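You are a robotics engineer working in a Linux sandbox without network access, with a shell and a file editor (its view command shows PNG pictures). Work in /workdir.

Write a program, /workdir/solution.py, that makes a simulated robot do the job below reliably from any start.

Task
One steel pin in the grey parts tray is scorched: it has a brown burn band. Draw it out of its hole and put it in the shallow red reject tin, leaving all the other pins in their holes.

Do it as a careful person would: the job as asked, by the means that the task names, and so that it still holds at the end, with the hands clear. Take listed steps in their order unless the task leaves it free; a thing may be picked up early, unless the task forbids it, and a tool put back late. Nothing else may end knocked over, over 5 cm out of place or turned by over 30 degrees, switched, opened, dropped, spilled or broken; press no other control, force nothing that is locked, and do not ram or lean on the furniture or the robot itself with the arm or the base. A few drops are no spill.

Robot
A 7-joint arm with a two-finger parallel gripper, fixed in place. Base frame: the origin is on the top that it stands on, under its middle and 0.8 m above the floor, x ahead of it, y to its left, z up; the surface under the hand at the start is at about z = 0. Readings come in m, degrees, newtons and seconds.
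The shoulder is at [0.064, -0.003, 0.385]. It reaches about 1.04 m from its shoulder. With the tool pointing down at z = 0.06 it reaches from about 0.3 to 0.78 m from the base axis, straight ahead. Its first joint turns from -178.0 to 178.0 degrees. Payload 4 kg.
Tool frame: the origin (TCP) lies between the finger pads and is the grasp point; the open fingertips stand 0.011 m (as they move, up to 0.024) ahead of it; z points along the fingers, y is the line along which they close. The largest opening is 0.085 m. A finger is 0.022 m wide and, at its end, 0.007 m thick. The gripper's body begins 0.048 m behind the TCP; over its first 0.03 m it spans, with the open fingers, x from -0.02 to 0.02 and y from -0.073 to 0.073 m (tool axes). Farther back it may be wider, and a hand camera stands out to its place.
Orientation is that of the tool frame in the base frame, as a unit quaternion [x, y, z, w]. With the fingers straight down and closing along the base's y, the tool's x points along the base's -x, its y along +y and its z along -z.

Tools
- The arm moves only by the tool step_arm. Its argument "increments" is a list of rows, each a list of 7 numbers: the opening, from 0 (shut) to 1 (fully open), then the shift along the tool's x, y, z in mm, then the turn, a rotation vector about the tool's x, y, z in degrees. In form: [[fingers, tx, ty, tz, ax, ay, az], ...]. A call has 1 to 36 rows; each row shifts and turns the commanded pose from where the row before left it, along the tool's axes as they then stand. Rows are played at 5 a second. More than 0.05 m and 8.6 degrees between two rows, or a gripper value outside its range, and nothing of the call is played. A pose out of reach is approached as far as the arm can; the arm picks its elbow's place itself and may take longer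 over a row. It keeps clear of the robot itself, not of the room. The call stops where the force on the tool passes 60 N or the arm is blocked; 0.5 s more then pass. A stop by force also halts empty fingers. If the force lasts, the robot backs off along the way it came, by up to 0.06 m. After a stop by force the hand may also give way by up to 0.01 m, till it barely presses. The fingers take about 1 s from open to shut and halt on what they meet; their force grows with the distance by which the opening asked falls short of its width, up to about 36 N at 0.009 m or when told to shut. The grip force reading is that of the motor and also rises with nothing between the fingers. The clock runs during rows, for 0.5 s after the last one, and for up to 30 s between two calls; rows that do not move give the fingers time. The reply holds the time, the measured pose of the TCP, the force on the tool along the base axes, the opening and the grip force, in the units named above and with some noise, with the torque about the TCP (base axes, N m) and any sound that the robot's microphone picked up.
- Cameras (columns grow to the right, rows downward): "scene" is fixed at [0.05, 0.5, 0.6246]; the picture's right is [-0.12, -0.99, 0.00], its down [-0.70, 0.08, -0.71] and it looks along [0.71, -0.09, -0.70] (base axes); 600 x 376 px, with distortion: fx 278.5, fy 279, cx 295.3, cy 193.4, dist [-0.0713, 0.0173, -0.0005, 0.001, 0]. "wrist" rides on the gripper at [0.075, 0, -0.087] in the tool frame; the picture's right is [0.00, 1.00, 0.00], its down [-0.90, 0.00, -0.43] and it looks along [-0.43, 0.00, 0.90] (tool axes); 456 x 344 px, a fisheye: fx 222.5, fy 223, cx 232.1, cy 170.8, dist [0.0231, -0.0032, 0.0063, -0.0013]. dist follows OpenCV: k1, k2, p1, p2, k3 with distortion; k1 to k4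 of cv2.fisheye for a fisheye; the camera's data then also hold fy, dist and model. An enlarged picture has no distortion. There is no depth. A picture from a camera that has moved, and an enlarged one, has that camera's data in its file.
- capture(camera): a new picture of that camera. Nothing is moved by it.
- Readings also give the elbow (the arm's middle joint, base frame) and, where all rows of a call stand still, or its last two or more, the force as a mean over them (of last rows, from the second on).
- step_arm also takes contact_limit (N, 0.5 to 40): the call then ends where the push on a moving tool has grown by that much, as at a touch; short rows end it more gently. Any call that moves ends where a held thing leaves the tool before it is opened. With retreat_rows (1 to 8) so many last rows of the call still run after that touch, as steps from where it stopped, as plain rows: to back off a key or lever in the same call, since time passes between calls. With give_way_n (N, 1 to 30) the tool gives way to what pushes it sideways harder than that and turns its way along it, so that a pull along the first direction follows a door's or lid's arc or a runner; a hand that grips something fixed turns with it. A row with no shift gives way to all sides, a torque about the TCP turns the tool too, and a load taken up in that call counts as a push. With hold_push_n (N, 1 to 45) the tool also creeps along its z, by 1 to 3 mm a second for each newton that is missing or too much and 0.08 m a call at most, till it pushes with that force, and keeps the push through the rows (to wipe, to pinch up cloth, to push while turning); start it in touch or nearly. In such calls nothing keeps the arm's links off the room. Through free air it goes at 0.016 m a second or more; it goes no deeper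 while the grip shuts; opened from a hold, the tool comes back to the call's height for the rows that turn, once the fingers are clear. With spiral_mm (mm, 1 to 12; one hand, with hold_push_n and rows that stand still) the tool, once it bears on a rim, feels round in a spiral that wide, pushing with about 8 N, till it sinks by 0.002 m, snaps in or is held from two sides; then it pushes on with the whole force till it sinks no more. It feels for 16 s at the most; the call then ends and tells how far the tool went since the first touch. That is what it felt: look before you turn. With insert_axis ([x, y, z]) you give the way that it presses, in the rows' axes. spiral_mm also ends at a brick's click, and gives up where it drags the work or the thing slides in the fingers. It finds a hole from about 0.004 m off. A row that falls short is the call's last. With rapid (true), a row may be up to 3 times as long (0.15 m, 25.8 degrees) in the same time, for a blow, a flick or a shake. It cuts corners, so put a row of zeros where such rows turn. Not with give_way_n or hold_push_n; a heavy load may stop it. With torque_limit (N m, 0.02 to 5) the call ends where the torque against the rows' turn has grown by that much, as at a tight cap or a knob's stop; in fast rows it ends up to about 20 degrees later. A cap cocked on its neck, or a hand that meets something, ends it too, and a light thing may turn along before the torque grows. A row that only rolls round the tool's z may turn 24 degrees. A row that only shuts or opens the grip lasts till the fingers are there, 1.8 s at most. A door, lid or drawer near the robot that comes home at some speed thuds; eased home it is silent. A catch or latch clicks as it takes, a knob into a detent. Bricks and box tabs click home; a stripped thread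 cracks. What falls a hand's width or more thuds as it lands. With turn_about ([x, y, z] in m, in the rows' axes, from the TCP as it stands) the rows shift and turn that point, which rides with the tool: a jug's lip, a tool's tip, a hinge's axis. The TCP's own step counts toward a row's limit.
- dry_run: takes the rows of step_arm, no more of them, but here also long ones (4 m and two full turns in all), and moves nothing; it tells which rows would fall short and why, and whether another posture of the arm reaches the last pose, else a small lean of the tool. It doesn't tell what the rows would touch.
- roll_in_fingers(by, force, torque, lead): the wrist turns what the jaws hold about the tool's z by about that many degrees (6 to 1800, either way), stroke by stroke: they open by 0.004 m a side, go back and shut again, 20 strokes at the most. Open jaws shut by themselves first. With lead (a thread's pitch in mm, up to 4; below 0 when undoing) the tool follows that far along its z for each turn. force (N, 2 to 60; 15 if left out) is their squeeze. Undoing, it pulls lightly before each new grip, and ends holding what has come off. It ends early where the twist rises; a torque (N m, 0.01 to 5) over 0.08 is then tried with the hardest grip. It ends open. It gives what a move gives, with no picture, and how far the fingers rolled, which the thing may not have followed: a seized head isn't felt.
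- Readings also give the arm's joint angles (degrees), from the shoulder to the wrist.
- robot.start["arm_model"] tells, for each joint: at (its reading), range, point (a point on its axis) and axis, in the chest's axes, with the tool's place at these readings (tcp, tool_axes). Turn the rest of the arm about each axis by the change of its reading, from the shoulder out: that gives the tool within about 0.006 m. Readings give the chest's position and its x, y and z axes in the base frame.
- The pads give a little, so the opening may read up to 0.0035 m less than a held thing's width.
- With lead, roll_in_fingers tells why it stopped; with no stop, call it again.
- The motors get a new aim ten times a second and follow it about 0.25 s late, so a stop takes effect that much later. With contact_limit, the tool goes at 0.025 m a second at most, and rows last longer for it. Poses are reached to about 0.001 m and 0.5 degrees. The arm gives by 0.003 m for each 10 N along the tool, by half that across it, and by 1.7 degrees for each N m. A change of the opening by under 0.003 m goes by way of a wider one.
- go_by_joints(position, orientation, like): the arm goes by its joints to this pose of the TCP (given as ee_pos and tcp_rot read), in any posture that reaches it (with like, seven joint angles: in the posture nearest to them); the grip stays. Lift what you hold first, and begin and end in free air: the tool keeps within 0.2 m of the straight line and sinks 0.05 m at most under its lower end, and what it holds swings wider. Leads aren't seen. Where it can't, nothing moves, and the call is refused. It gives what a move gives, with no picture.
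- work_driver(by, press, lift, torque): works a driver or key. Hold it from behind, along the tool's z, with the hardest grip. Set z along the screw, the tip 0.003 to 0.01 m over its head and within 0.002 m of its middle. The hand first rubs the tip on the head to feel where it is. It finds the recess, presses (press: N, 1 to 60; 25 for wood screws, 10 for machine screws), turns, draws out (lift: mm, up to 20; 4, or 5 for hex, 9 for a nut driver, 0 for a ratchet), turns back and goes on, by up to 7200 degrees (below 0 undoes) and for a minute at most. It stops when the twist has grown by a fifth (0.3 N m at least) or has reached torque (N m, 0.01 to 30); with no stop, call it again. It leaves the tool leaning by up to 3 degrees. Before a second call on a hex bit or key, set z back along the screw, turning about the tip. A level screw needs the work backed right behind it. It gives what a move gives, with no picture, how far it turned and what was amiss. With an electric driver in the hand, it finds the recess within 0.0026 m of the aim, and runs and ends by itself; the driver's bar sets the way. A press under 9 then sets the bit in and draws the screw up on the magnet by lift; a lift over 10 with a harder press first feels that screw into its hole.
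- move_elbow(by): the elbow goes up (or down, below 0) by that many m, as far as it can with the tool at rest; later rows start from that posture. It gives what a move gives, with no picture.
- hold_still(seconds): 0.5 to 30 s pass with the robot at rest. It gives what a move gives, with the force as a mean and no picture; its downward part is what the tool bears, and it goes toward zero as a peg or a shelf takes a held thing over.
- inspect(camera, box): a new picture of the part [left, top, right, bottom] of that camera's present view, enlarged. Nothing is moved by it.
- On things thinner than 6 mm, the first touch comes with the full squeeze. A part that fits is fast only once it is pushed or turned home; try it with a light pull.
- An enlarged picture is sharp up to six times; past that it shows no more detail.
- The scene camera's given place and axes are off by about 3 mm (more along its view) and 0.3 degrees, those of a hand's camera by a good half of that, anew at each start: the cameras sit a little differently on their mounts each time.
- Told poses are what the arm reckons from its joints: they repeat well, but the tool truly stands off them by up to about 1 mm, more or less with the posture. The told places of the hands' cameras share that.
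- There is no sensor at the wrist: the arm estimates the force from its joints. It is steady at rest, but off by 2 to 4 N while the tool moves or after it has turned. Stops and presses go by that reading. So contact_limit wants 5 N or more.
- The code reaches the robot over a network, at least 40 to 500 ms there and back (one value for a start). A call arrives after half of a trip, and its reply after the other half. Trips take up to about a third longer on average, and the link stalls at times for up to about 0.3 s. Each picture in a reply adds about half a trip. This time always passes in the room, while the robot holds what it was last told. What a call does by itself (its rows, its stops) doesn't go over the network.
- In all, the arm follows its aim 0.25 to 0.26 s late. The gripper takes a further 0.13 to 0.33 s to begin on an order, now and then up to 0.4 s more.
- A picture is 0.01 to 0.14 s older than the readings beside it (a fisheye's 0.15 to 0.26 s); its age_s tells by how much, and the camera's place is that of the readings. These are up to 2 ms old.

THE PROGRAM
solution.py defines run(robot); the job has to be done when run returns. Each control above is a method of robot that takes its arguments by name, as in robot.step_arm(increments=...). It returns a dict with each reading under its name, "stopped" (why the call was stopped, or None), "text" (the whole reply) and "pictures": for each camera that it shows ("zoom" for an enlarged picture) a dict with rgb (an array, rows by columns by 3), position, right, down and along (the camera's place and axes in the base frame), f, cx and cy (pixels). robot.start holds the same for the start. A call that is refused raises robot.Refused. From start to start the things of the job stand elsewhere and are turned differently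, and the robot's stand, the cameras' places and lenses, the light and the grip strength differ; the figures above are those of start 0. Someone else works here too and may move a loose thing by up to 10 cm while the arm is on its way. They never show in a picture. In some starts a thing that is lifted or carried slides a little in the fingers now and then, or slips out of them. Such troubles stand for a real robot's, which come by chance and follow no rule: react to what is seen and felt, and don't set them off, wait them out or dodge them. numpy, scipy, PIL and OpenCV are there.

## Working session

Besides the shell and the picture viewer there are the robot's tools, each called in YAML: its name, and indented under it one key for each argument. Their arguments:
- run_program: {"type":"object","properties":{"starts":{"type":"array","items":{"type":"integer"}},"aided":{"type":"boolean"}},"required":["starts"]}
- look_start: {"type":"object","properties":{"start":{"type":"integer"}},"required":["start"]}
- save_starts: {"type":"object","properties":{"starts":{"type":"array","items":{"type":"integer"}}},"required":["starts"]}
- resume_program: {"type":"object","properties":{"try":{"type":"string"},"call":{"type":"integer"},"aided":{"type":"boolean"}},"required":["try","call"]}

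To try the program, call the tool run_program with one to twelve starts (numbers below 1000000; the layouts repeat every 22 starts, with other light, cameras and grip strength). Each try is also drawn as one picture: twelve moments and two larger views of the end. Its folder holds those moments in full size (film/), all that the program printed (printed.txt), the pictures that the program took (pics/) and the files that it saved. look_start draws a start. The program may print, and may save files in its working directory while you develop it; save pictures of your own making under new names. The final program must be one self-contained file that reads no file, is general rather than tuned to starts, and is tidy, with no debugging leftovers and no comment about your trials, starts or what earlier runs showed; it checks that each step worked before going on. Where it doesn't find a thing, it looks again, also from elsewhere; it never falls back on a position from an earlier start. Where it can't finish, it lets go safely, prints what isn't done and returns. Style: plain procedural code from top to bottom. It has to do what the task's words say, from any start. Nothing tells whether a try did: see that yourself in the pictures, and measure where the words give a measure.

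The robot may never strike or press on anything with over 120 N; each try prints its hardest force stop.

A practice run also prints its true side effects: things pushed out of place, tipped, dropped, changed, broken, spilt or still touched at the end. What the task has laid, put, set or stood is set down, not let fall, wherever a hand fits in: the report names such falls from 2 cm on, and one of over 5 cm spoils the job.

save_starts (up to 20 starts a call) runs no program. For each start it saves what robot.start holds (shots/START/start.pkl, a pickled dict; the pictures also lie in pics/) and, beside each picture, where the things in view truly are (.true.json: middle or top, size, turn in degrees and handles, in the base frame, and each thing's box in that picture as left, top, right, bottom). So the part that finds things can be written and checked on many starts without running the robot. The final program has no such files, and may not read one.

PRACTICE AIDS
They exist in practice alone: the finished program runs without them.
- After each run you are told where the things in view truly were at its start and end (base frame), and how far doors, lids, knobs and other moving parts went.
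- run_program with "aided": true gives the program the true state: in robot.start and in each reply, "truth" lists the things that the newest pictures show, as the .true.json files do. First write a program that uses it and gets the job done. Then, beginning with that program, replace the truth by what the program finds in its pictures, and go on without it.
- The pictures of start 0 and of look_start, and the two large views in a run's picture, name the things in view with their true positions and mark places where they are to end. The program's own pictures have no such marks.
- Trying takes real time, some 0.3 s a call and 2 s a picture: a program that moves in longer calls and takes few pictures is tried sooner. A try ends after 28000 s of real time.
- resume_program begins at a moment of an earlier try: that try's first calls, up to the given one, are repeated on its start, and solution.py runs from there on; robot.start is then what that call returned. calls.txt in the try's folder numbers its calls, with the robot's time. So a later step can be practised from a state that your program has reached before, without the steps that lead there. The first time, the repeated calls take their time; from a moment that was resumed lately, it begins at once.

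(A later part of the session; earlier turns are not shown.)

View /workdir/pics/a.png

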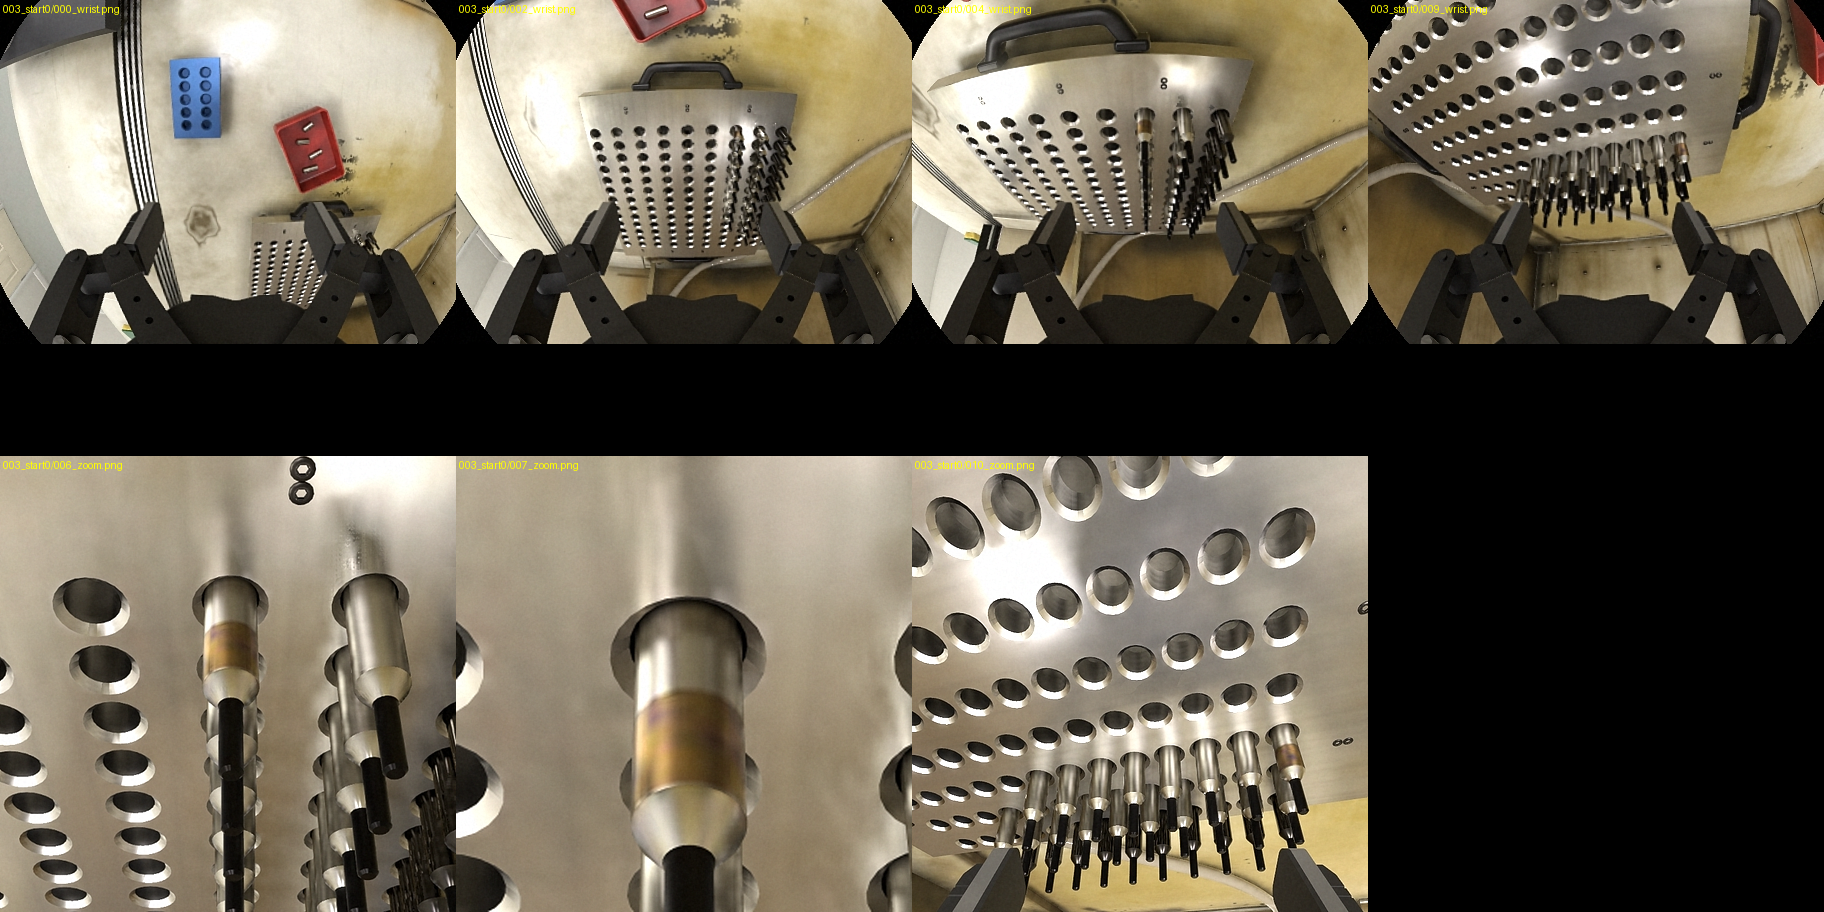

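```bash
cd /workdir; cat > cam.py <<'E'
import numpy as np, cv2, json
from PIL import Image
def load(f):
    p=json.load(open(f[:-4]+'.json')); p={k:(np.array(v) if isinstance(v,list) else v) for k,v in p.items()}
    p['rgb']=np.array(Image.open(f).convert('RGB')); return p
def project(pic,P):
    d=np.asarray(P,float)-pic['position']
    z=d@pic['along']; zz=np.maximum(z,1e-3)
    x=d@pic['right']/zz; y=d@pic['down']/zz
    r2=x*x+y*y
    if pic.get('model')=='fisheye':
        r=np.sqrt(r2)+1e-9; t=np.arctan(r); k=pic['dist']
        s=t*(1+k[0]*t**2+k[1]*t**4+k[2]*t**6+k[3]*t**8)/r; x,y=x*s,y*s
    elif 'dist' in pic:
        k1,k2,p1,p2,k3=pic['dist']; s=1+k1*r2+k2*r2**2+k3*r2**3
        x,y=x*s+2*p1*x*y+p2*(r2+2*x*x),y*s+p1*(r2+2*y*y)+2*p2*x*y
    uv=np.stack([pic['f']*x+pic['cx'],pic.get('fy',pic['f'])*y+pic['cy']],-1)
    uv[z<1e-3]=-1e4
    return uv
E
cat > t1.py <<'E'
from cam import *
ims=[]
for f,sc,box in (('006_zoom',2,(130,60,456,400)),('010_zoom',4,(280,210,443,380))):
    p=load(f'runs/003_start0/pics/{f}.png'); im=cv2.resize(p['rgb'],None,fx=sc,fy=sc,interpolation=cv2.INTER_CUBIC)
    a=np.linspace(0,2*np.pi,40)
    for z,r in((0.04,0.0085),(0.052,0.006),(0.063,0.006),(0.069,0.0025),(0.088,0.0025)):
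        uv=project(p,np.c_[0.5007+r*np.cos(a),0.6138+r*np.sin(a),a*0+z])
        cv2.polylines(im,[((uv+.5)*sc).astype(np.int32)],True,(0,255,0),1)
    ims.append(im[box[1]*sc:box[3]*sc,box[0]*sc:box[2]*sc])
Image.fromarray(np.hstack(ims)).save('pics/a.png')
E
python t1.py
```

```text
(no output)
```

View /workdir/pics/a.png

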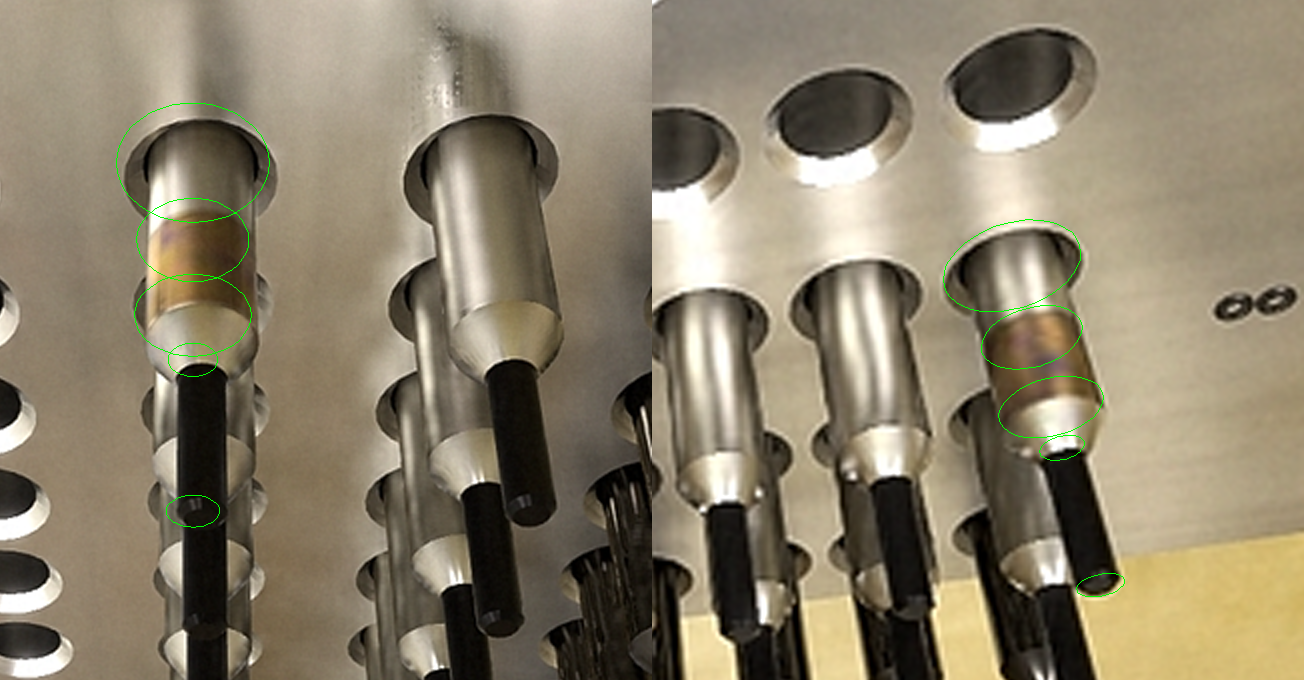

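```bash
cd /workdir; cat > lib0.py <<'E'
import numpy as np, cv2, pickle
from scipy.spatial.transform import Rotation as Rot
UP=np.array([0,0,1.])
def wrap(a): return (a+180)%360-180
def level(h): return np.array([np.cos(np.radians(h)),np.sin(np.radians(h)),0])
def bearing(v): return np.degrees(np.arctan2(v[1],v[0]))
def pose(r): return np.array(r['ee_pos'],float), Rot.from_quat(r['tcp_rot']).as_matrix()
def ori(h, lean):
    l=np.radians(lean); y=level(h+90); z=level(h)*np.sin(l)-UP*np.cos(l)
    return np.c_[np.cross(y,z),y,z]
AX=np.array([0.06,0,0])
S={}
def move(robot,p1,h1,l1,g,step=0.025,hold=0,**kw):
    p0,R0=pose(S['r']); p1=np.array(p1,float)
    h0=bearing(R0[:,1])-90; l0=np.degrees(np.arctan2(R0[:,2]@level(h0),-R0[2,2]))
    a0,a1=bearing(p0-AX),bearing(p1-AX); j7=S['r']['joint angles'][6]
    roll0=j7+wrap(h0+180-a0-j7); roll1=wrap(h1+180-a1)
    dh=wrap(a1-a0)+roll1-roll0
    n=int(max(1,np.ceil(np.linalg.norm(p1-p0)/step),np.ceil(np.hypot(dh,l1-l0)/7)))
    rows=[];p,R=p0,R0
    for i in range(1,n+1):
        q=p0+(p1-p0)*i/n; Q=ori(h0+dh*i/n,l0+(l1-l0)*i/n)
        rows.append([float(v) for v in (g/0.085,*(R.T@(q-p)*1000),*Rot.from_matrix(R.T@Q).as_rotvec(degrees=True))]); p,R=q,Q
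    rows+=[[g/0.085,0,0,0,0,0,0]]*hold
    for i in range(0,len(rows),36):
        r=S['r']=robot.step_arm(increments=rows[i:i+36],**kw)
        if r['stopped']: break
    known=('clock','ee_pos','tcp_rot','ft_force','wrist_torque','opening','gripper_force','joint angles','elbow','chest')
    print('move',r['clock'],np.round(p1,3),'err',np.round((pose(r)[0]-p1)*1000,1),round(np.degrees(Rot.from_matrix(pose(r)[1].T@R).magnitude()),1),r['stopped'],'j',np.round(r['joint angles']).astype(int),'F',r['ft_force'],r['opening'],r['gripper_force'],[l for l in r['text'].split('\n') if not l.startswith(known)])
    return r
E
cat lib0.py > solution.py; cat >> solution.py <<'E'
def run(robot):
    S['r']=robot.start
    K={}
    def note(r):
        for t in r['truth']: K[t['name']]=t
    note(robot.start)
    def snap(box=None,cam='wrist'):
        c=robot.capture(camera=cam) if box is None else robot.inspect(camera=cam,box=box)
        note(c); print('   ',[(t['name'],t['centre'],t['yaw'],t['tilt']) for t in c['truth'] if t['name'] in('scorched pin','reject tin')])
    pin=np.array(K['scorched pin']['centre'])*[1,1,0]
    h=1 if pin[1]>0 else -89
    u=level(h);v=level(h+90)
    move(robot,pin-0.01*u+0.14*UP,h,30,0.085); snap([172,60,292,180])
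    pin=np.array(K['scorched pin']['centre'])*[1,1,0]
    G=pin-0.010*u+0.070*UP; z=ori(h,35)[:,2]
    move(robot,G-0.045*z,h,35,0.026,hold=3); snap([172,110,292,230])
    move(robot,G,h,35,0.026,step=0.005,contact_limit=8); snap([172,130,292,250])
    move(robot,G,h,35,0,hold=6); snap([172,130,292,250])
    move(robot,G+0.035*UP,h,35,0,step=0.005,contact_limit=15); snap([172,130,292,250])
    move(robot,G+0.035*UP-0.1*u,h,0,0); snap()
    tin=np.array(K['reject tin']['centre'])*[1,1,0]; a=bearing(tin-AX)
    f=K['reject tin']['yaw']; f=f if abs(wrap(f-a))<90 else f+180
    move(robot,tin-0.01*level(f)+0.10*UP,f+180,-42,0); snap()
    tin=np.array(K['reject tin']['centre'])*[1,1,0]
    f=K['reject tin']['yaw']; f=f if abs(wrap(f-a))<90 else f+180
    move(robot,tin-0.01*level(f)+0.07*UP,f+180,-42,0)
    r=move(robot,tin-0.01*level(f)+0.030*UP,f+180,-42,0,step=0.003,contact_limit=6); snap(); snap(cam='scene')
    p=pose(r)[0]+0.002*UP
    move(robot,p,f+180,-42,0)
    move(robot,p,f+180,-42,0.024,hold=5)
    move(robot,p+0.1*UP,f+180,-42,0.024); snap()
E
```

```text
(no output)
```

run_program:
  starts: [0,5,3,8]
  aided: true

```text
start 0: the program ran to its end; ended at 29 s after 22 calls; force stops 0; side effects: none; picture: runs/004_start0/film.png
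truly, at the start (base frame, m): scorched pin middle [0.501, 0.614, 0.056], turned 57.0 degrees; reject tin middle [0.314, 0.505, 0.018], turned 26.0 degrees; pin rack middle [0.23, 0.315, 0.013], turned 0.0 degrees; broken pin stub middle [0.301, 0.49, 0.01], turned 6.0 degrees; broken pin stub middle [0.275, 0.497, 0.01], turned 40.0 degrees; broken pin stub middle [0.324, 0.517, 0.01], turned 32.0 degrees; broken pin stub middle [0.353, 0.512, 0.01], turned 17.0 degrees; steel pin middle [0.521, 0.614, 0.056], turned 94.0 degrees; steel pin middle [0.5, 0.646, 0.056], turned 47.0 degrees; steel pin middle [0.541, 0.615, 0.056], turned 131.0 degrees; steel pin middle [0.521, 0.646, 0.056], turned 84.0 degrees; steel pin middle [0.562, 0.615, 0.056], turned 168.0 degrees; steel pin middle [0.5, 0.678, 0.056], turned 37.0 degrees; steel pin middle [0.541, 0.647, 0.056], turned 121.0 degrees
truly, at the end (base frame, m): scorched pin middle [0.316, 0.506, 0.02], turned -60.0 degrees; reject tin middle [0.314, 0.505, 0.018], turned 26.0 degrees; broken pin stub middle [0.301, 0.49, 0.01], turned 6.0 degrees; broken pin stub middle [0.325, 0.518, 0.01], turned 32.0 degrees; broken pin stub middle [0.275, 0.497, 0.01], turned 40.0 degrees; broken pin stub middle [0.355, 0.512, 0.01], turned 12.0 degrees; pin rack middle [0.23, 0.315, 0.013], turned 0.0 degrees; steel pin middle [0.5, 0.646, 0.056], turned 47.0 degrees; steel pin middle [0.521, 0.614, 0.056], turned 94.0 degrees; steel pin middle [0.521, 0.646, 0.056], turned 84.0 degrees; steel pin middle [0.541, 0.615, 0.056], turned 131.0 degrees; steel pin middle [0.5, 0.678, 0.056], turned 37.0 degrees; steel pin middle [0.541, 0.647, 0.056], turned 121.0 degrees; steel pin middle [0.52, 0.678, 0.056], turned 74.0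 degrees; steel pin middle [0.562, 0.615, 0.056], turned 168.0 degrees; steel pin middle [0.54, 0.678, 0.056], turned 111.0 degrees
 0.056], 57.0, 0), ('reject tin', [0.314, 0.505, 0.018], 26.0, 0)]
move 12.4 [0.491 0.614 0.105] err [ 0.1 -0.3 -0.1] 0.4 None j [73 70 14 53 27 46 94] F [-1.5, 0.5, -1.6] 0.0115 35.8 ["joints allow a turn about the tool's z of: [310.0, -90.0]"]
    [('scorched pin', [0.501, 0.614, 0.09], 57.0, 0), ('reject tin', [0.314, 0.505, 0.018], 26.0, 0)]
move 14.4 [0.391 0.612 0.105] err [ 0.2 -0.7  0.6] 0.2 None j [ 59  72  -9  38  10  71 116] F [0.2, -0.2, -2.0] 0.0115 36.2 ["joints allow a turn about the tool's z of: [310.0, -60.0]"]
    [('scorched pin', [0.391, 0.612, 0.088], 62.0, 35), ('reject tin', [0.314, 0.505, 0.018], 26.0, 0)]
move 19.7 [0.305 0.501 0.1  ] err [-0.2 -0.1  0.3] 0.2 None j [ 70  55 -17 112 -70 -48  26] F [-0.7, -0.6, -3.0] 0.0115 35.5 ["joints allow a turn about the tool's z of: [240.0, -350.0]"]
    [('scorched pin', [0.316, 0.506, 0.088], -72.0, 77), ('reject tin', [0.314, 0.505, 0.018], 26.0, 0)]
move 20.9 [0.305 0.501 0.07 ] err [-0.1  0.3 -0.4] 0.1 None j [ 71  60 -16 111 -67 -49  22] F [-1.5, -2.7, -3.0] 0.0115 35.4 ["joints allow a turn about the tool's z of: [240.0, -350.0]"]
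move 24.5 [0.305 0.501 0.03 ] err [1.6 1.1 7.2] 0.1 stopped in row 14: the force on the tool changed by as much as was asked; the commanded pose now lies on the row's line, as far along as the tool got j [ 71  64 -15 110 -64 -50  18] F [0.1, 0.7, 1.4] 0.0115 35.8 ["joints allow a turn about the tool's z of: [250.0, -350.0]", "stopped in row 14: the force on the tool changed by as much as was asked; the commanded pose now lies on the row's line, as far along as the tool got"]
    [('scorched pin', [0.318, 0.507, 0.025], -72.0, 77), ('reject tin', [0.314, 0.505, 0.018], 26.0, 0)]
    [('scorched pin', [0.318, 0.507, 0.025], -72.0, 77), ('reject tin', [0.314, 0.505, 0.018], 26.0, 0)]
move 25.7 [0.307 0.502 0.039] err [-1.9 -1.5 -1.2] 0.1 None j [ 71  64 -15 110 -64 -50  18] F [0.7, 0.5, -0.6] 0.0115 35.6 ["joints allow a turn about the tool's z of: [250.0, -350.0]"]
move 27.5 [0.307 0.502 0.039] err [0.  0.3 0.4] 0.1 None j [ 71  64 -15 109 -64 -49  19] F [0.3, -0.1, -0.7] 0.0245 0.1 ['mean force: [0.41, 0.36, -0.47]', "joints allow a turn about the tool's z of: [250.0, -350.0]"]
move 28.9 [0.307 0.502 0.139] err [0.2 0.  0.3] 0.1 None j [ 71  50 -16 112 -77 -45  32] F [-0.1, 0.7, -0.8] 0.0248 0.1 ["joints allow a turn about the tool's z of: [240.0, -330.0]"]
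    [('scorched pin', [0.316, 0.506, 0.02], -60.0, 96), ('reject tin', [0.314, 0.505, 0.018], 26.0, 0)]

start 5: the program ran to its end; ended at 37 s after 23 calls; force stops 0; side effects: none; picture: runs/004_start5/film.png
truly, at the start (base frame, m): scorched pin middle [0.614, -0.551, 0.056], turned -33.0 degrees; reject tin middle [0.477, -0.208, 0.018], turned 66.0 degrees; pin rack middle [0.315, -0.28, 0.013], turned -90.0 degrees; broken pin stub middle [0.452, -0.239, 0.01], turned 80.0 degrees
truly, at the end (base frame, m): scorched pin middle [0.558, -0.246, 0.006], turned -24.0 degrees; reject tin middle [0.477, -0.208, 0.018], turned 66.0 degrees; broken pin stub middle [0.477, -0.228, 0.01], turned 46.0 degrees; broken pin stub middle [0.452, -0.239, 0.01], turned 80.0 degrees; pin rack middle [0.315, -0.28, 0.013], turned -90.0 degrees; steel pin middle [0.646, -0.55, 0.056], turned -43.0 degrees; steel pin middle [0.614, -0.571, 0.056], turned 4.0 degrees; steel pin middle [0.678, -0.55, 0.056], turned -53.0 degrees; steel pin middle [0.646, -0.571, 0.056], turned -6.0 degrees; steel pin middle [0.615, -0.591, 0.056], turned 41.0 degrees; steel pin middle [0.678, -0.57, 0.056], turned -16.0 degrees; steel pin middle [0.647, -0.591, 0.056], turned 31.0 degrees; steel pin middle [0.615, -0.612, 0.056], turned 78.0 degrees; steel pin middle [0.678, -0.59, 0.056], turned 21.0 degrees; steel pin middle [0.647, -0.611, 0.056], turned 68.0 degrees; steel pin middle [0.615, -0.632, 0.056], turned 115.0 degrees
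 the measured one']
move 31.4 [ 0.481 -0.199  0.03 ] err [ 26.  -73.7  91.9] 37.4 stopped in row 1: the arm was blocked (upper arm on something outside); the commanded pose is now the measured one j [ 13  54  42 116 -65   4  -5] F [-0.7, -5.9, 5.1] 0.0115 23.2 ["joints allow a turn about the tool's z of: [190.0, -320.0]", 'the upper arm leant on something, up to 90 N', 'hardest press of base, trunk or arm so far: 123 N', 'stops so far: 3', 'stopped in row 1: the arm was blocked (upper arm on something outside); the commanded pose is now the measured one']
    [('scorched pin', [0.512, -0.277, 0.105], 178.0, 68), ('reject tin', [0.477, -0.208, 0.018], 66.0, 0)]
    [('scorched pin', [0.513, -0.276, 0.105], 178.0, 68), ('reject tin', [0.477, -0.208, 0.018], 66.0, 0)]
move 33.2 [ 0.507 -0.273  0.124] err [ 2.6  4.8 -3.7] 37.9 stopped in row 1: the arm was blocked (upper arm on something outside); the commanded pose is now the measured one j [ 12  53  41 116 -65   3  -4] F [1.0, 0.9, 0.2] 0.0115 22.1 ["joints allow a turn about the tool's z of: [180.0, -320.0]", 'the upper arm leant on something, up to 70 N', 'hardest press of base, trunk or arm so far: 123 N', 'stops so far: 4', 'stopped in row 1: the arm was blocked (upper arm on something outside); the commanded pose is now the measured one']
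move 34.9 [ 0.507 -0.273  0.124] err [ 1.7 -9.3 -2.2] 37.4 stopped in row 1: the arm was blocked (upper arm on something outside); the commanded pose is now the measured one j [ 10  53  41 115 -64   4  -4] F [-0.1, 1.4, 0.6] 0.0239 0.0 ["joints allow a turn about the tool's z of: [190.0, -320.0]", 'the upper arm leant on something, up to 41 N', 'hardest press of base, trunk or arm so far: 123 N', 'stops so far: 5', 'stopped in row 1: the arm was blocked (upper arm on something outside); the commanded pose is now the measured one']
move 36.7 [ 0.507 -0.273  0.224] err [  -1.   -24.4 -100.9] 35.9 stopped in row 1: the arm was blocked (upper arm on something outside); the commanded pose is now the measured one j [ 10  54  45 113 -64   8  -5] F [-0.1, 1.6, 0.3] 0.0239 0.0 ["joints allow a turn about the tool's z of: [180.0, -310.0]", 'the upper arm leant on something, up to 51 N', 'hardest press of base, trunk or arm so far: 123 N', 'stops so far: 6', 'stopped in row 1: the arm was blocked (upper arm on something outside); the commanded pose is now the measured one']
    [('scorched pin', [0.558, -0.246, 0.006], -24.0, 90), ('reject tin', [0.477, -0.208, 0.018], 66.0, 0)]

start 3: the program ran to its end; ended at 43 s after 24 calls; force stops 0; side effects: none; picture: runs/004_start3/film.png
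truly, at the start (base frame, m): scorched pin middle [0.614, -0.551, 0.056], turned -33.0 degrees; reject tin middle [0.58, -0.296, 0.018], turned 88.0 degrees; broken pin stub middle [0.592, -0.259, 0.01], turned 79.0 degrees; broken pin stub middle [0.574, -0.282, 0.01], turned 94.0 degrees; broken pin stub middle [0.587, -0.315, 0.01], turned 68.0 degrees; broken pin stub middle [0.569, -0.334, 0.01], turned 102.0 degrees; pin rack middle [0.315, -0.28, 0.013], turned -90.0 degrees; steel pin middle [0.646, -0.55, 0.056], turned -43.0 degrees; steel pin middle [0.678, -0.55, 0.056], turned -53.0 degrees; steel pin middle [0.614, -0.571, 0.056], turned 4.0 degrees; steel pin middle [0.646, -0.571, 0.056], turned -6.0 degrees; steel pin middle [0.678, -0.57, 0.056], turned -16.0 degrees; steel pin middle [0.615, -0.592, 0.056], turned 41.0 degrees; steel pin middle [0.646, -0.591, 0.056], turned 31.0 degrees; steel pin middle [0.678, -0.59, 0.056], turned 21.0 degrees; steel pin middle [0.615, -0.612, 0.056], turned 78.0 degrees
truly, at the end (base frame, m): scorched pin middle [0.614, -0.55, 0.056], turned -33.0 degrees; reject tin middle [0.58, -0.296, 0.018], turned 88.0 degrees; broken pin stub middle [0.574, -0.281, 0.01], turned 94.0 degrees; broken pin stub middle [0.592, -0.259, 0.01], turned 79.0 degrees; broken pin stub middle [0.587, -0.315, 0.01], turned 68.0 degrees; broken pin stub middle [0.569, -0.334, 0.01], turned 102.0 degrees; steel pin middle [0.646, -0.55, 0.056], turned -43.0 degrees; pin rack middle [0.315, -0.28, 0.013], turned -90.0 degrees; steel pin middle [0.678, -0.55, 0.056], turned -53.0 degrees; steel pin middle [0.614, -0.571, 0.056], turned 4.0 degrees; steel pin middle [0.646, -0.571, 0.056], turned -6.0 degrees; steel pin middle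 [0.678, -0.57, 0.056], turned -16.0 degrees; steel pin middle [0.615, -0.592, 0.056], turned 41.0 degrees; steel pin middle [0.646, -0.591, 0.056], turned 31.0 degrees; steel pin middle [0.678, -0.59, 0.056], turned 21.0 degrees; steel pin middle [0.615, -0.612, 0.056], turned 78.0 degrees
7 ['out of reach, approached as far as the arm can: row 3 (row 3: joint 4 at its end (1 is at the shoulder); short by 0.008 m and 3.0 degrees)', "joints allow a turn about the tool's z of: [210.0, -130.0]"]
    [('scorched pin', [0.614, -0.551, 0.056], -33.0, 0), ('reject tin', [0.58, -0.296, 0.018], 88.0, 0)]
move 23.2 [ 0.614 -0.541  0.105] err [1.6 0.5 0.8] 0.5 None j [-54  91 -84  51 122  83  91] F [-0.4, 1.6, -0.5] 0.0 21.0 ["joints allow a turn about the tool's z of: [290.0, -80.0]"]
    [('scorched pin', [0.615, -0.554, 0.056], -33.0, 7), ('reject tin', [0.58, -0.296, 0.018], 88.0, 0)]
move 25.5 [ 0.612 -0.441  0.105] err [ 0.6  1.3 -0.5] 0.3 None j [-51  91 -99  31  98  94 111] F [-1.1, 0.4, -0.1] 0.0 24.9 ["joints allow a turn about the tool's z of: [280.0, -60.0]"]
    [('scorched pin', [0.614, -0.55, 0.056], -33.0, 0), ('reject tin', [0.58, -0.296, 0.018], 88.0, 0)]
move 32.0 [ 0.58  -0.286  0.1  ] err [ 0.3 -0.5  0.2] 0.1 None j [ -43   91  -79   86  120  109 -133] F [-0.5, 0.8, -3.4] 0.0 24.9 ["joints allow a turn about the tool's z of: [40.0, -310.0]"]
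    [('scorched pin', [0.614, -0.55, 0.056], -33.0, 0), ('reject tin', [0.58, -0.296, 0.018], 88.0, 0)]
move 33.5 [ 0.58  -0.286  0.07 ] err [-0.  -0.7 -0.8] 0.2 None j [ -41   89  -71   85  116  102 -137] F [-0.1, 1.8, -3.7] 0.0 24.6 ["joints allow a turn about the tool's z of: [50.0, -310.0]"]
move 37.1 [ 0.58  -0.286  0.03 ] err [-0.1  0.4  0.8] 0.2 None j [ -40   90  -65   83  116   97 -140] F [-0.5, -0.5, 0.0] 0.0 25.1 ["joints allow a turn about the tool's z of: [50.0, -320.0]"]
    [('scorched pin', [0.614, -0.55, 0.056], -33.0, 0), ('reject tin', [0.58, -0.296, 0.018], 88.0, 0)]
    [('scorched pin', [0.614, -0.55, 0.056], -33.0, 0), ('reject tin', [0.58, -0.296, 0.018], 88.0, 0)]
move 38.8 [ 0.58  -0.286  0.033] err [0.  0.  0.1] 0.2 None j [ -40   90  -65   83  115   97 -140] F [-1.0, 0.3, -0.7] 0.0 25.4 ["joints allow a turn about the tool's z of: [50.0, -320.0]"]
move 40.7 [ 0.58  -0.286  0.033] err [ 0.1 -0.1  0. ] 0.2 None j [ -40   90  -65   83  115   97 -140] F [-1.0, -0.2, -0.7] 0.024 0.1 ['mean force: [-1.0, -0.09, -0.72]', "joints allow a turn about the tool's z of: [50.0, -320.0]"]
move 42.5 [ 0.58  -0.286  0.133] err [-0.6  0.7  0.5] 0.4 None j [ -41   79  -68   87  107  100 -137] F [0.3, -0.5, -1.7] 0.024 0.1 ["joints allow a turn about the tool's z of: [40.0, -310.0]"]
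    [('scorched pin', [0.614, -0.55, 0.056], -33.0, 0), ('reject tin', [0.58, -0.296, 0.018], 88.0, 0)]

start 8: the program ran to its end; ended at 34 s after 22 calls; force stops 0; side effects: none; picture: runs/004_start8/film.png
truly, at the start (base frame, m): scorched pin middle [0.451, 0.614, 0.056], turned 57.0 degrees; reject tin middle [0.146, 0.693, 0.018], turned 147.0 degrees; pin rack middle [0.18, 0.315, 0.013], turned 0.0 degrees
truly, at the end (base frame, m): scorched pin middle [0.144, 0.695, 0.021], turned 63.0 degrees; reject tin middle [0.146, 0.693, 0.018], turned 147.0 degrees; broken pin stub middle [0.165, 0.689, 0.01], turned 127.0 degrees; broken pin stub middle [0.131, 0.695, 0.01], turned 153.0 degrees; broken pin stub middle [0.173, 0.664, 0.01], turned 161.0 degrees; broken pin stub middle [0.117, 0.726, 0.01], turned 137.0 degrees; steel pin middle [0.45, 0.646, 0.056], turned 49.0 degrees; steel pin middle [0.471, 0.646, 0.056], turned 84.0 degrees; steel pin middle [0.471, 0.614, 0.056], turned 94.0 degrees; steel pin middle [0.491, 0.647, 0.056], turned 121.0 degrees; steel pin middle [0.491, 0.615, 0.056], turned 131.0 degrees; steel pin middle [0.511, 0.679, 0.056], turned 148.0 degrees; steel pin middle [0.511, 0.647, 0.056], turned 158.0 degrees; steel pin middle [0.512, 0.615, 0.056], turned 168.0 degrees; steel pin middle [0.531, 0.679, 0.056], turned -175.0 degrees; steel pin middle [0.531, 0.647, 0.056], turned -165.0 degrees
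056], 57.0, 0), ('reject tin', [0.146, 0.693, 0.018], 147.0, 0)]
move 15.6 [0.441 0.614 0.105] err [-0.2 -0.6 -1.2] 0.1 None j [72 68  2 58 42 50 82] F [-2.1, -1.5, -1.4] 0.0115 40.9 ["joints allow a turn about the tool's z of: [310.0, -100.0]"]
    [('scorched pin', [0.451, 0.613, 0.088], 57.0, 0), ('reject tin', [0.146, 0.693, 0.018], 147.0, 0)]
move 18.1 [0.341 0.612 0.105] err [1.1 0.  0.4] 0.4 None j [ 58  69 -21  47  21  66 106] F [0.5, -0.5, -0.1] 0.0115 40.8 ["joints allow a turn about the tool's z of: [310.0, -80.0]"]
    [('scorched pin', [0.34, 0.612, 0.086], 62.0, 35), ('reject tin', [0.146, 0.693, 0.018], 147.0, 0)]
move 21.4 [0.154 0.688 0.1  ] err [ 0.1  0.3 -1. ] 0.5 None j [ 50  76 -38  60  -7  46  91] F [1.9, -2.2, -0.1] 0.0115 40.9 ["joints allow a turn about the tool's z of: [290.0, -110.0]"]
    [('scorched pin', [0.142, 0.696, 0.086], 45.0, 72), ('reject tin', [0.146, 0.693, 0.018], 147.0, 0)]
move 23.3 [0.154 0.688 0.07 ] err [-1.1 -0.3  0.5] 0.4 None j [ 50  79 -38  59  -6  44  94] F [0.3, -2.2, 0.4] 0.0115 40.6 ["joints allow a turn about the tool's z of: [300.0, -110.0]"]
move 27.0 [0.154 0.688 0.03 ] err [0.4 0.3 8.9] 0.7 stopped in row 14: the force on the tool changed by as much as was asked; the commanded pose now lies on the row's line, as far along as the tool got j [ 50  83 -39  56  -6  44  96] F [0.8, 0.2, -0.6] 0.0115 41.5 ["joints allow a turn about the tool's z of: [300.0, -110.0]", "stopped in row 14: the force on the tool changed by as much as was asked; the commanded pose now lies on the row's line, as far along as the tool got"]
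    [('scorched pin', [0.143, 0.696, 0.025], 46.0, 73), ('reject tin', [0.146, 0.693, 0.018], 147.0, 0)]
    [('scorched pin', [0.143, 0.696, 0.025], 46.0, 73), ('reject tin', [0.146, 0.693, 0.018], 147.0, 0)]
move 29.1 [0.155 0.688 0.041] err [-0.3 -0.3 -0.4] 0.8 None j [ 50  82 -38  57  -6  43  94] F [1.0, 0.4, -2.9] 0.0115 41.4 ["joints allow a turn about the tool's z of: [300.0, -110.0]"]
move 31.2 [0.155 0.688 0.041] err [0.4 0.4 0.6] 0.3 None j [ 50  82 -38  57  -6  44  95] F [1.3, 0.3, -2.0] 0.0234 0.1 ['mean force: [1.11, 0.25, -2.06]', "joints allow a turn about the tool's z of: [300.0, -110.0]"]
move 32.9 [0.155 0.688 0.141] err [-0.3 -0.4 -0.3] 0.3 None j [ 49  72 -39  60  -7  48  89] F [0.0, -1.2, -4.2] 0.0234 0.1 ["joints allow a turn about the tool's z of: [290.0, -110.0]"]
    [('scorched pin', [0.144, 0.695, 0.021], 63.0, 96), ('reject tin', [0.146, 0.693, 0.018], 147.0, 0)]
```

```bash
cd /workdir; for s in 5 3; do grep ^move runs/004_start$s/printed.txt | sed 's/"joints allow[^"]*"//' | cut -c1-290 | head -7; echo; done
```

```text
move 10.4 [ 0.614 -0.541  0.14 ] err [-0.1 -0.2  0.6] 0.4 None j [-38  68  -7  47  39  52 106] F [-1.3, -0.2, 1.7] 0.0853 0.0 []
move 12.3 [ 0.613 -0.515  0.107] err [ 0.4  0.2 -0.4] 0.7 None j [-32  68   0  58  45  43  92] F [-0.4, 0.1, 1.4] 0.0264 0.1 ['mean force: [-0.87, 0.46, 1.59]', ]
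move 15.1 [ 0.614 -0.541  0.07 ] err [-0.1  0.5 -0.7] 0.5 None j [-33  74   0  52  45  43  94] F [-1.3, 1.3, 1.6] 0.0264 0.0 []
move 17.4 [ 0.614 -0.541  0.07 ] err [ 0.3 -0.4  1.4] 0.1 None j [-34  73   0  52  44  43  94] F [-1.7, 1.6, 3.6] 0.0115 22.6 ['mean force: [-1.54, 1.99, 2.62]', ]
move 19.7 [ 0.614 -0.541  0.105] err [ 0.8  1.  -1.2] 0.1 None j [-34  70  -1  52  44  45  96] F [0.7, -1.8, -1.5] 0.0115 22.6 []
move 21.5 [ 0.612 -0.441  0.105] err [-1.3 -0.8  0.4] 0.3 None j [-44  75 -23  32  23  75 123] F [0.6, -2.8, -1.1] 0.0115 22.6 []
move 27.8 [ 0.481 -0.199  0.1  ] err [ 25.3 -59.6   8.9] 40.9 stopped in row 25: the arm was blocked (upper arm on something outside); the commanded pose is now the measured one j [ 12  54  39 116 -64   2  -2] F [-0.7, 2.2, -5.0] 0.0115 22.8 [, 'the upper arm leant on something, up to 133 

move 6.1 [ 0.614 -0.541  0.14 ] err [-48.2 165.3  54. ] 119.5 None j [-33  74   8  18  -1 105   7] F [3.2, -3.5, 0.1] 0.0852 0.0 []
move 8.3 [ 0.613 -0.515  0.107] err [-46.  133.1  82.4] 113.8 None j [-35  81   9   2  -4 114  14] F [4.1, -3.2, -0.3] 0.0264 0.1 ['out of reach, approached as far as the arm can: row 2 (row 2: joint 4 at its end (1 is at the shoulder); short by 0.009 m and 6.0 degrees)', ]
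move 11.5 [ 0.614 -0.541  0.07 ] err [-63.1 154.3 100.5] 99.7 None j [-30  73  12  26   2  98  26] F [-1.0, 0.3, 1.3] 0.0264 0.0 []
move 16.1 [ 0.614 -0.541  0.07 ] err [-55.  130.   83.4] 83.9 None j [-33  86 -57   2  72 110  42] F [-0.6, 0.2, 1.4] 0.0 24.7 ['out of reach, approached as far as the arm can: row 3 (row 3: joint 4 at its end (1 is at the shoulder); short by 0.008 m and 3.0 degrees)', ]
move 23.2 [ 0.614 -0.541  0.105] err [1.6 0.5 0.8] 0.5 None j [-54  91 -84  51 122  83  91] F [-0.4, 1.6, -0.5] 0.0 21.0 []
move 25.5 [ 0.612 -0.441  0.105] err [ 0.6  1.3 -0.5] 0.3 None j [-51  91 -99  31  98  94 111] F [-1.1, 0.4, -0.1] 0.0 24.9 []
move 32.0 [ 0.58  -0.286  0.1  ] err [ 0.3 -0.5  0.2] 0.1 None j [ -43   91  -79   86  120  109 -133] F [-0.5, 0.8, -3.4] 0.0 24.9 []
```

View /workdir/runs/004_start5/film.png

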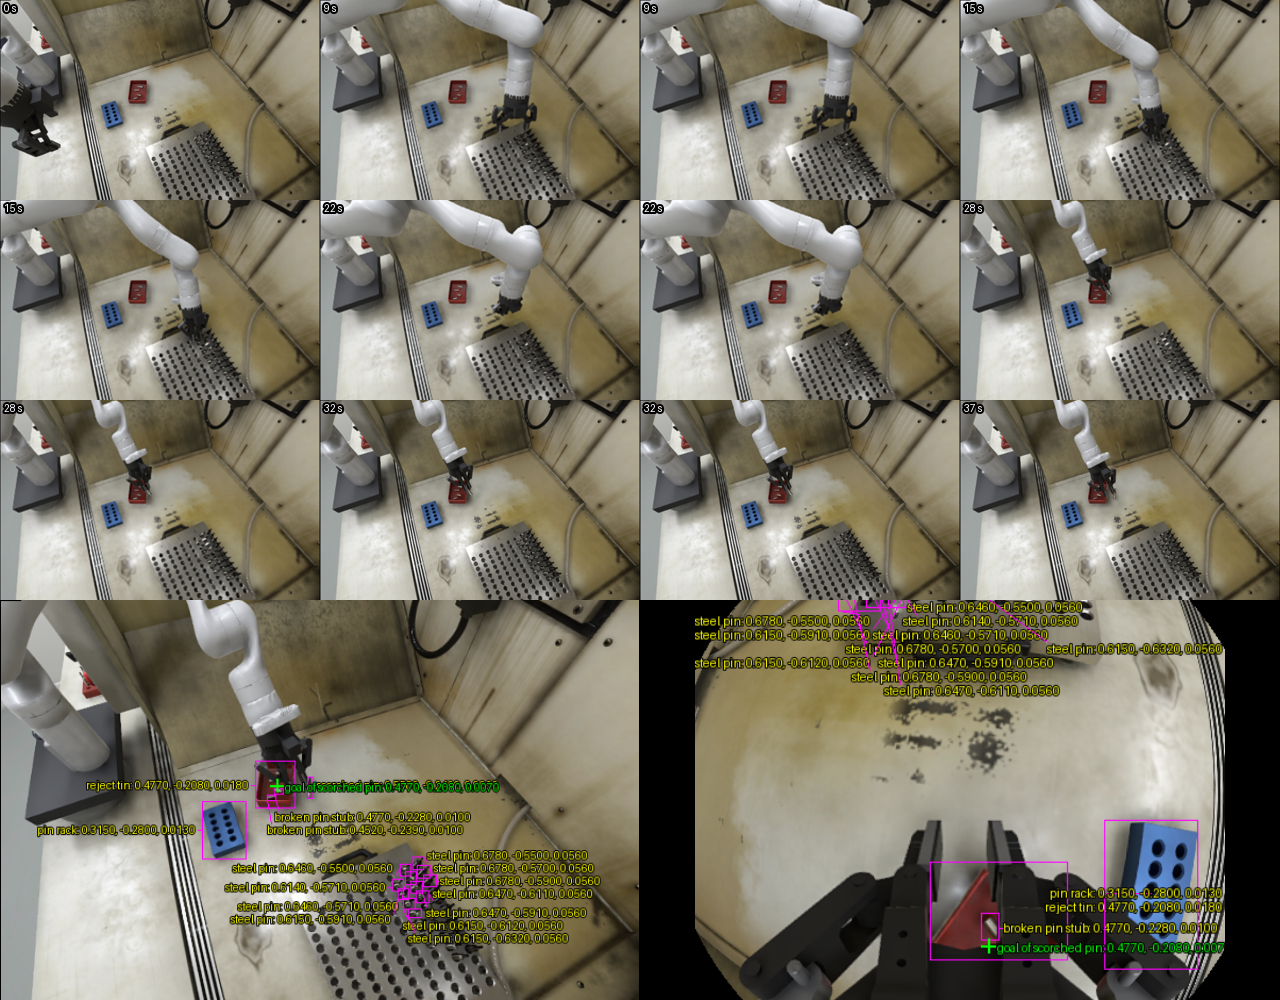

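```bash
cd /workdir; cat > lib0.py <<'E'
import numpy as np, cv2, pickle
from scipy.spatial.transform import Rotation as Rot
UP=np.array([0,0,1.])
def log(*a): print(*a,file=open('log.txt','a'))
def wrap(a): return (a+180)%360-180
def unit(v): return v/np.linalg.norm(v)
def level(h): return np.array([np.cos(np.radians(h)),np.sin(np.radians(h)),0])
def bearing(v): return np.degrees(np.arctan2(v[1],v[0]))
def pose(r): return np.array(r['ee_pos'],float), Rot.from_quat(r['tcp_rot']).as_matrix()
def ori(h, lean):
    l=np.radians(lean); y=level(h+90); z=level(h)*np.sin(l)-UP*np.cos(l)
    return np.c_[np.cross(y,z),y,z]
def swing(a,b): return Rot.from_quat([*np.cross(a,b),1+a@b]).as_matrix()
AX=np.array([0.06,0,0])
S={}
def roll_of(p,R): return bearing(swing(R[:,2],-UP)@R[:,0])-bearing(p-AX)
def move(robot,p1,h1,l1,g,step=0.025,hold=0,chunk=36,**kw):
    p0,R0=pose(S['r']); p1=np.array(p1,float); R1=ori(h1,l1)
    j7=S['r']['joint angles'][6]
    r0=j7+wrap(roll_of(p0,R0)-j7); r1=wrap(roll_of(p1,R1))
    want=-(wrap(bearing(p1-AX)-bearing(p0-AX))+r1-r0)
    tw=bearing(((swing(R0[:,2],R1[:,2])@R0).T@R1)[:,0]); tw=want+wrap(tw-want)
    sw=Rot.from_matrix(swing(R0[:,2],R1[:,2])).as_rotvec(degrees=True)
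    n=int(max(1,np.ceil(np.linalg.norm(p1-p0)/step),np.ceil(np.hypot(tw,np.linalg.norm(sw))/8)))
    rows=[];p,R=p0,R0
    for i in range(1,n+1):
        q=p0+(p1-p0)*i/n; Q=Rot.from_rotvec(sw*i/n,degrees=True).as_matrix()@R0@Rot.from_rotvec(UP*tw*i/n,degrees=True).as_matrix()
        rows.append([float(v) for v in (g/0.085,*(R.T@(q-p)*1000),*Rot.from_matrix(R.T@Q).as_rotvec(degrees=True))]); p,R=q,Q
    rows+=[[g/0.085,0,0,0,0,0,0]]*hold
    js=[]
    for i in range(0,len(rows),chunk):
        r=S['r']=robot.step_arm(increments=rows[i:i+chunk],**kw); js.append((round(r['joint angles'][0]),round(r['joint angles'][2])))
        if r['stopped']: break
    known=('clock','ee_pos','tcp_rot','ft_force','wrist_torque','opening','gripper_force','joint','elbow','chest','stopped','mean')
    log('move',r['clock'],np.round(p1,3),'err',np.round((pose(r)[0]-p1)*1000,1),round(np.degrees(Rot.from_matrix(pose(r)[1].T@R).magnitude()),1),r['stopped'],'j',np.round(r['joint angles']).astype(int),'F',r['ft_force'],r['opening'],r['gripper_force'],[l for l in r['text'].split('\n') if not l.startswith(known)],js if len(js)>1 else '')
    return r
E
cat lib0.py > solution.py; cat >> solution.py <<'E'
def run(robot):
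    S['r']=robot.start
    K={}; out={}
    def note(r):
        for t in r['truth']: K[t['name']]=t
    note(robot.start)
    def snap(name,box=None,cam='wrist'):
        c=robot.capture(camera=cam) if box is None else robot.inspect(camera=cam,box=box)
        out[name]=dict(pic=list(c['pictures'].values())[0],truth=c['truth'],r=S['r']); pickle.dump(out,open('out.pkl','wb'))
        note(c); log('   ',name,[(t['name'],t['centre'],t['yaw'],t['tilt']) for t in c['truth'] if t['name'] in('scorched pin','reject tin')])
    tin=np.array(K['reject tin']['centre'])*[1,1,0]
    h=1 if tin[1]>0 else -89
    u=level(h);v=level(h+90)
    if 'scorched pin' not in K:
        move(robot,[0.35,0.5,0.28],h,0,0.085); snap('extra')
    pin=np.array(K['scorched pin']['centre'])*[1,1,0]
    c=pin+0.112*u-0.064*v
    move(robot,c-0.14*u+0.21*UP,h,25,0.085,chunk=6); snap('over'); snap('overz',[240,60,380,200])
    move(robot,pin-0.01*u+0.13*UP,h,35,0.085); snap('near',[172,60,292,180])
    pin=np.array(K['scorched pin']['centre'])*[1,1,0]
    G=pin-0.010*u+0.070*UP; z=ori(h,35)[:,2]
    move(robot,G-0.035*z,h,35,0.026,hold=3); snap('pre',[172,110,292,230])
    move(robot,G,h,35,0.026,step=0.005,contact_limit=8); snap('at',[172,130,292,250])
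    move(robot,G,h,35,0,hold=6)
    move(robot,G+0.035*UP,h,35,0,step=0.005,contact_limit=15); snap('lift',[162,150,302,290])
    move(robot,G+0.035*UP-0.06*u,h,35,0); snap('back')
    tin=np.array(K['reject tin']['centre'])*[1,1,0]; f=bearing(tin-AX)
    r=move(robot,tin-0.04*level(f)+0.12*UP,f+180,-35,0,chunk=6); snap('tin')
    if r['opening']<0.004:
        robot.hold_still(seconds=2); snap('lost'); snap('losts',cam='scene'); robot.hold_still(seconds=4); snap('lost2'); return
    tin=np.array(K['reject tin']['centre'])*[1,1,0]; f=bearing(tin-AX)
    move(robot,tin-0.01*level(f)+0.08*UP,f+180,-35,0); snap('tin2')
    r=move(robot,tin-0.01*level(f)+0.030*UP,f+180,-35,0,step=0.003,contact_limit=6); snap('down')
    p=pose(r)[0]+0.001*UP
    move(robot,p,f+180,-35,0.022,hold=5)
    move(robot,p+0.06*UP,f+180,-35,0.022)
    move(robot,tin-0.04*level(f)+0.12*UP,f+180,-35,0.085,hold=3); snap('end'); snap('endz',[132,10,332,210])
E
```

```text
(no output)
```

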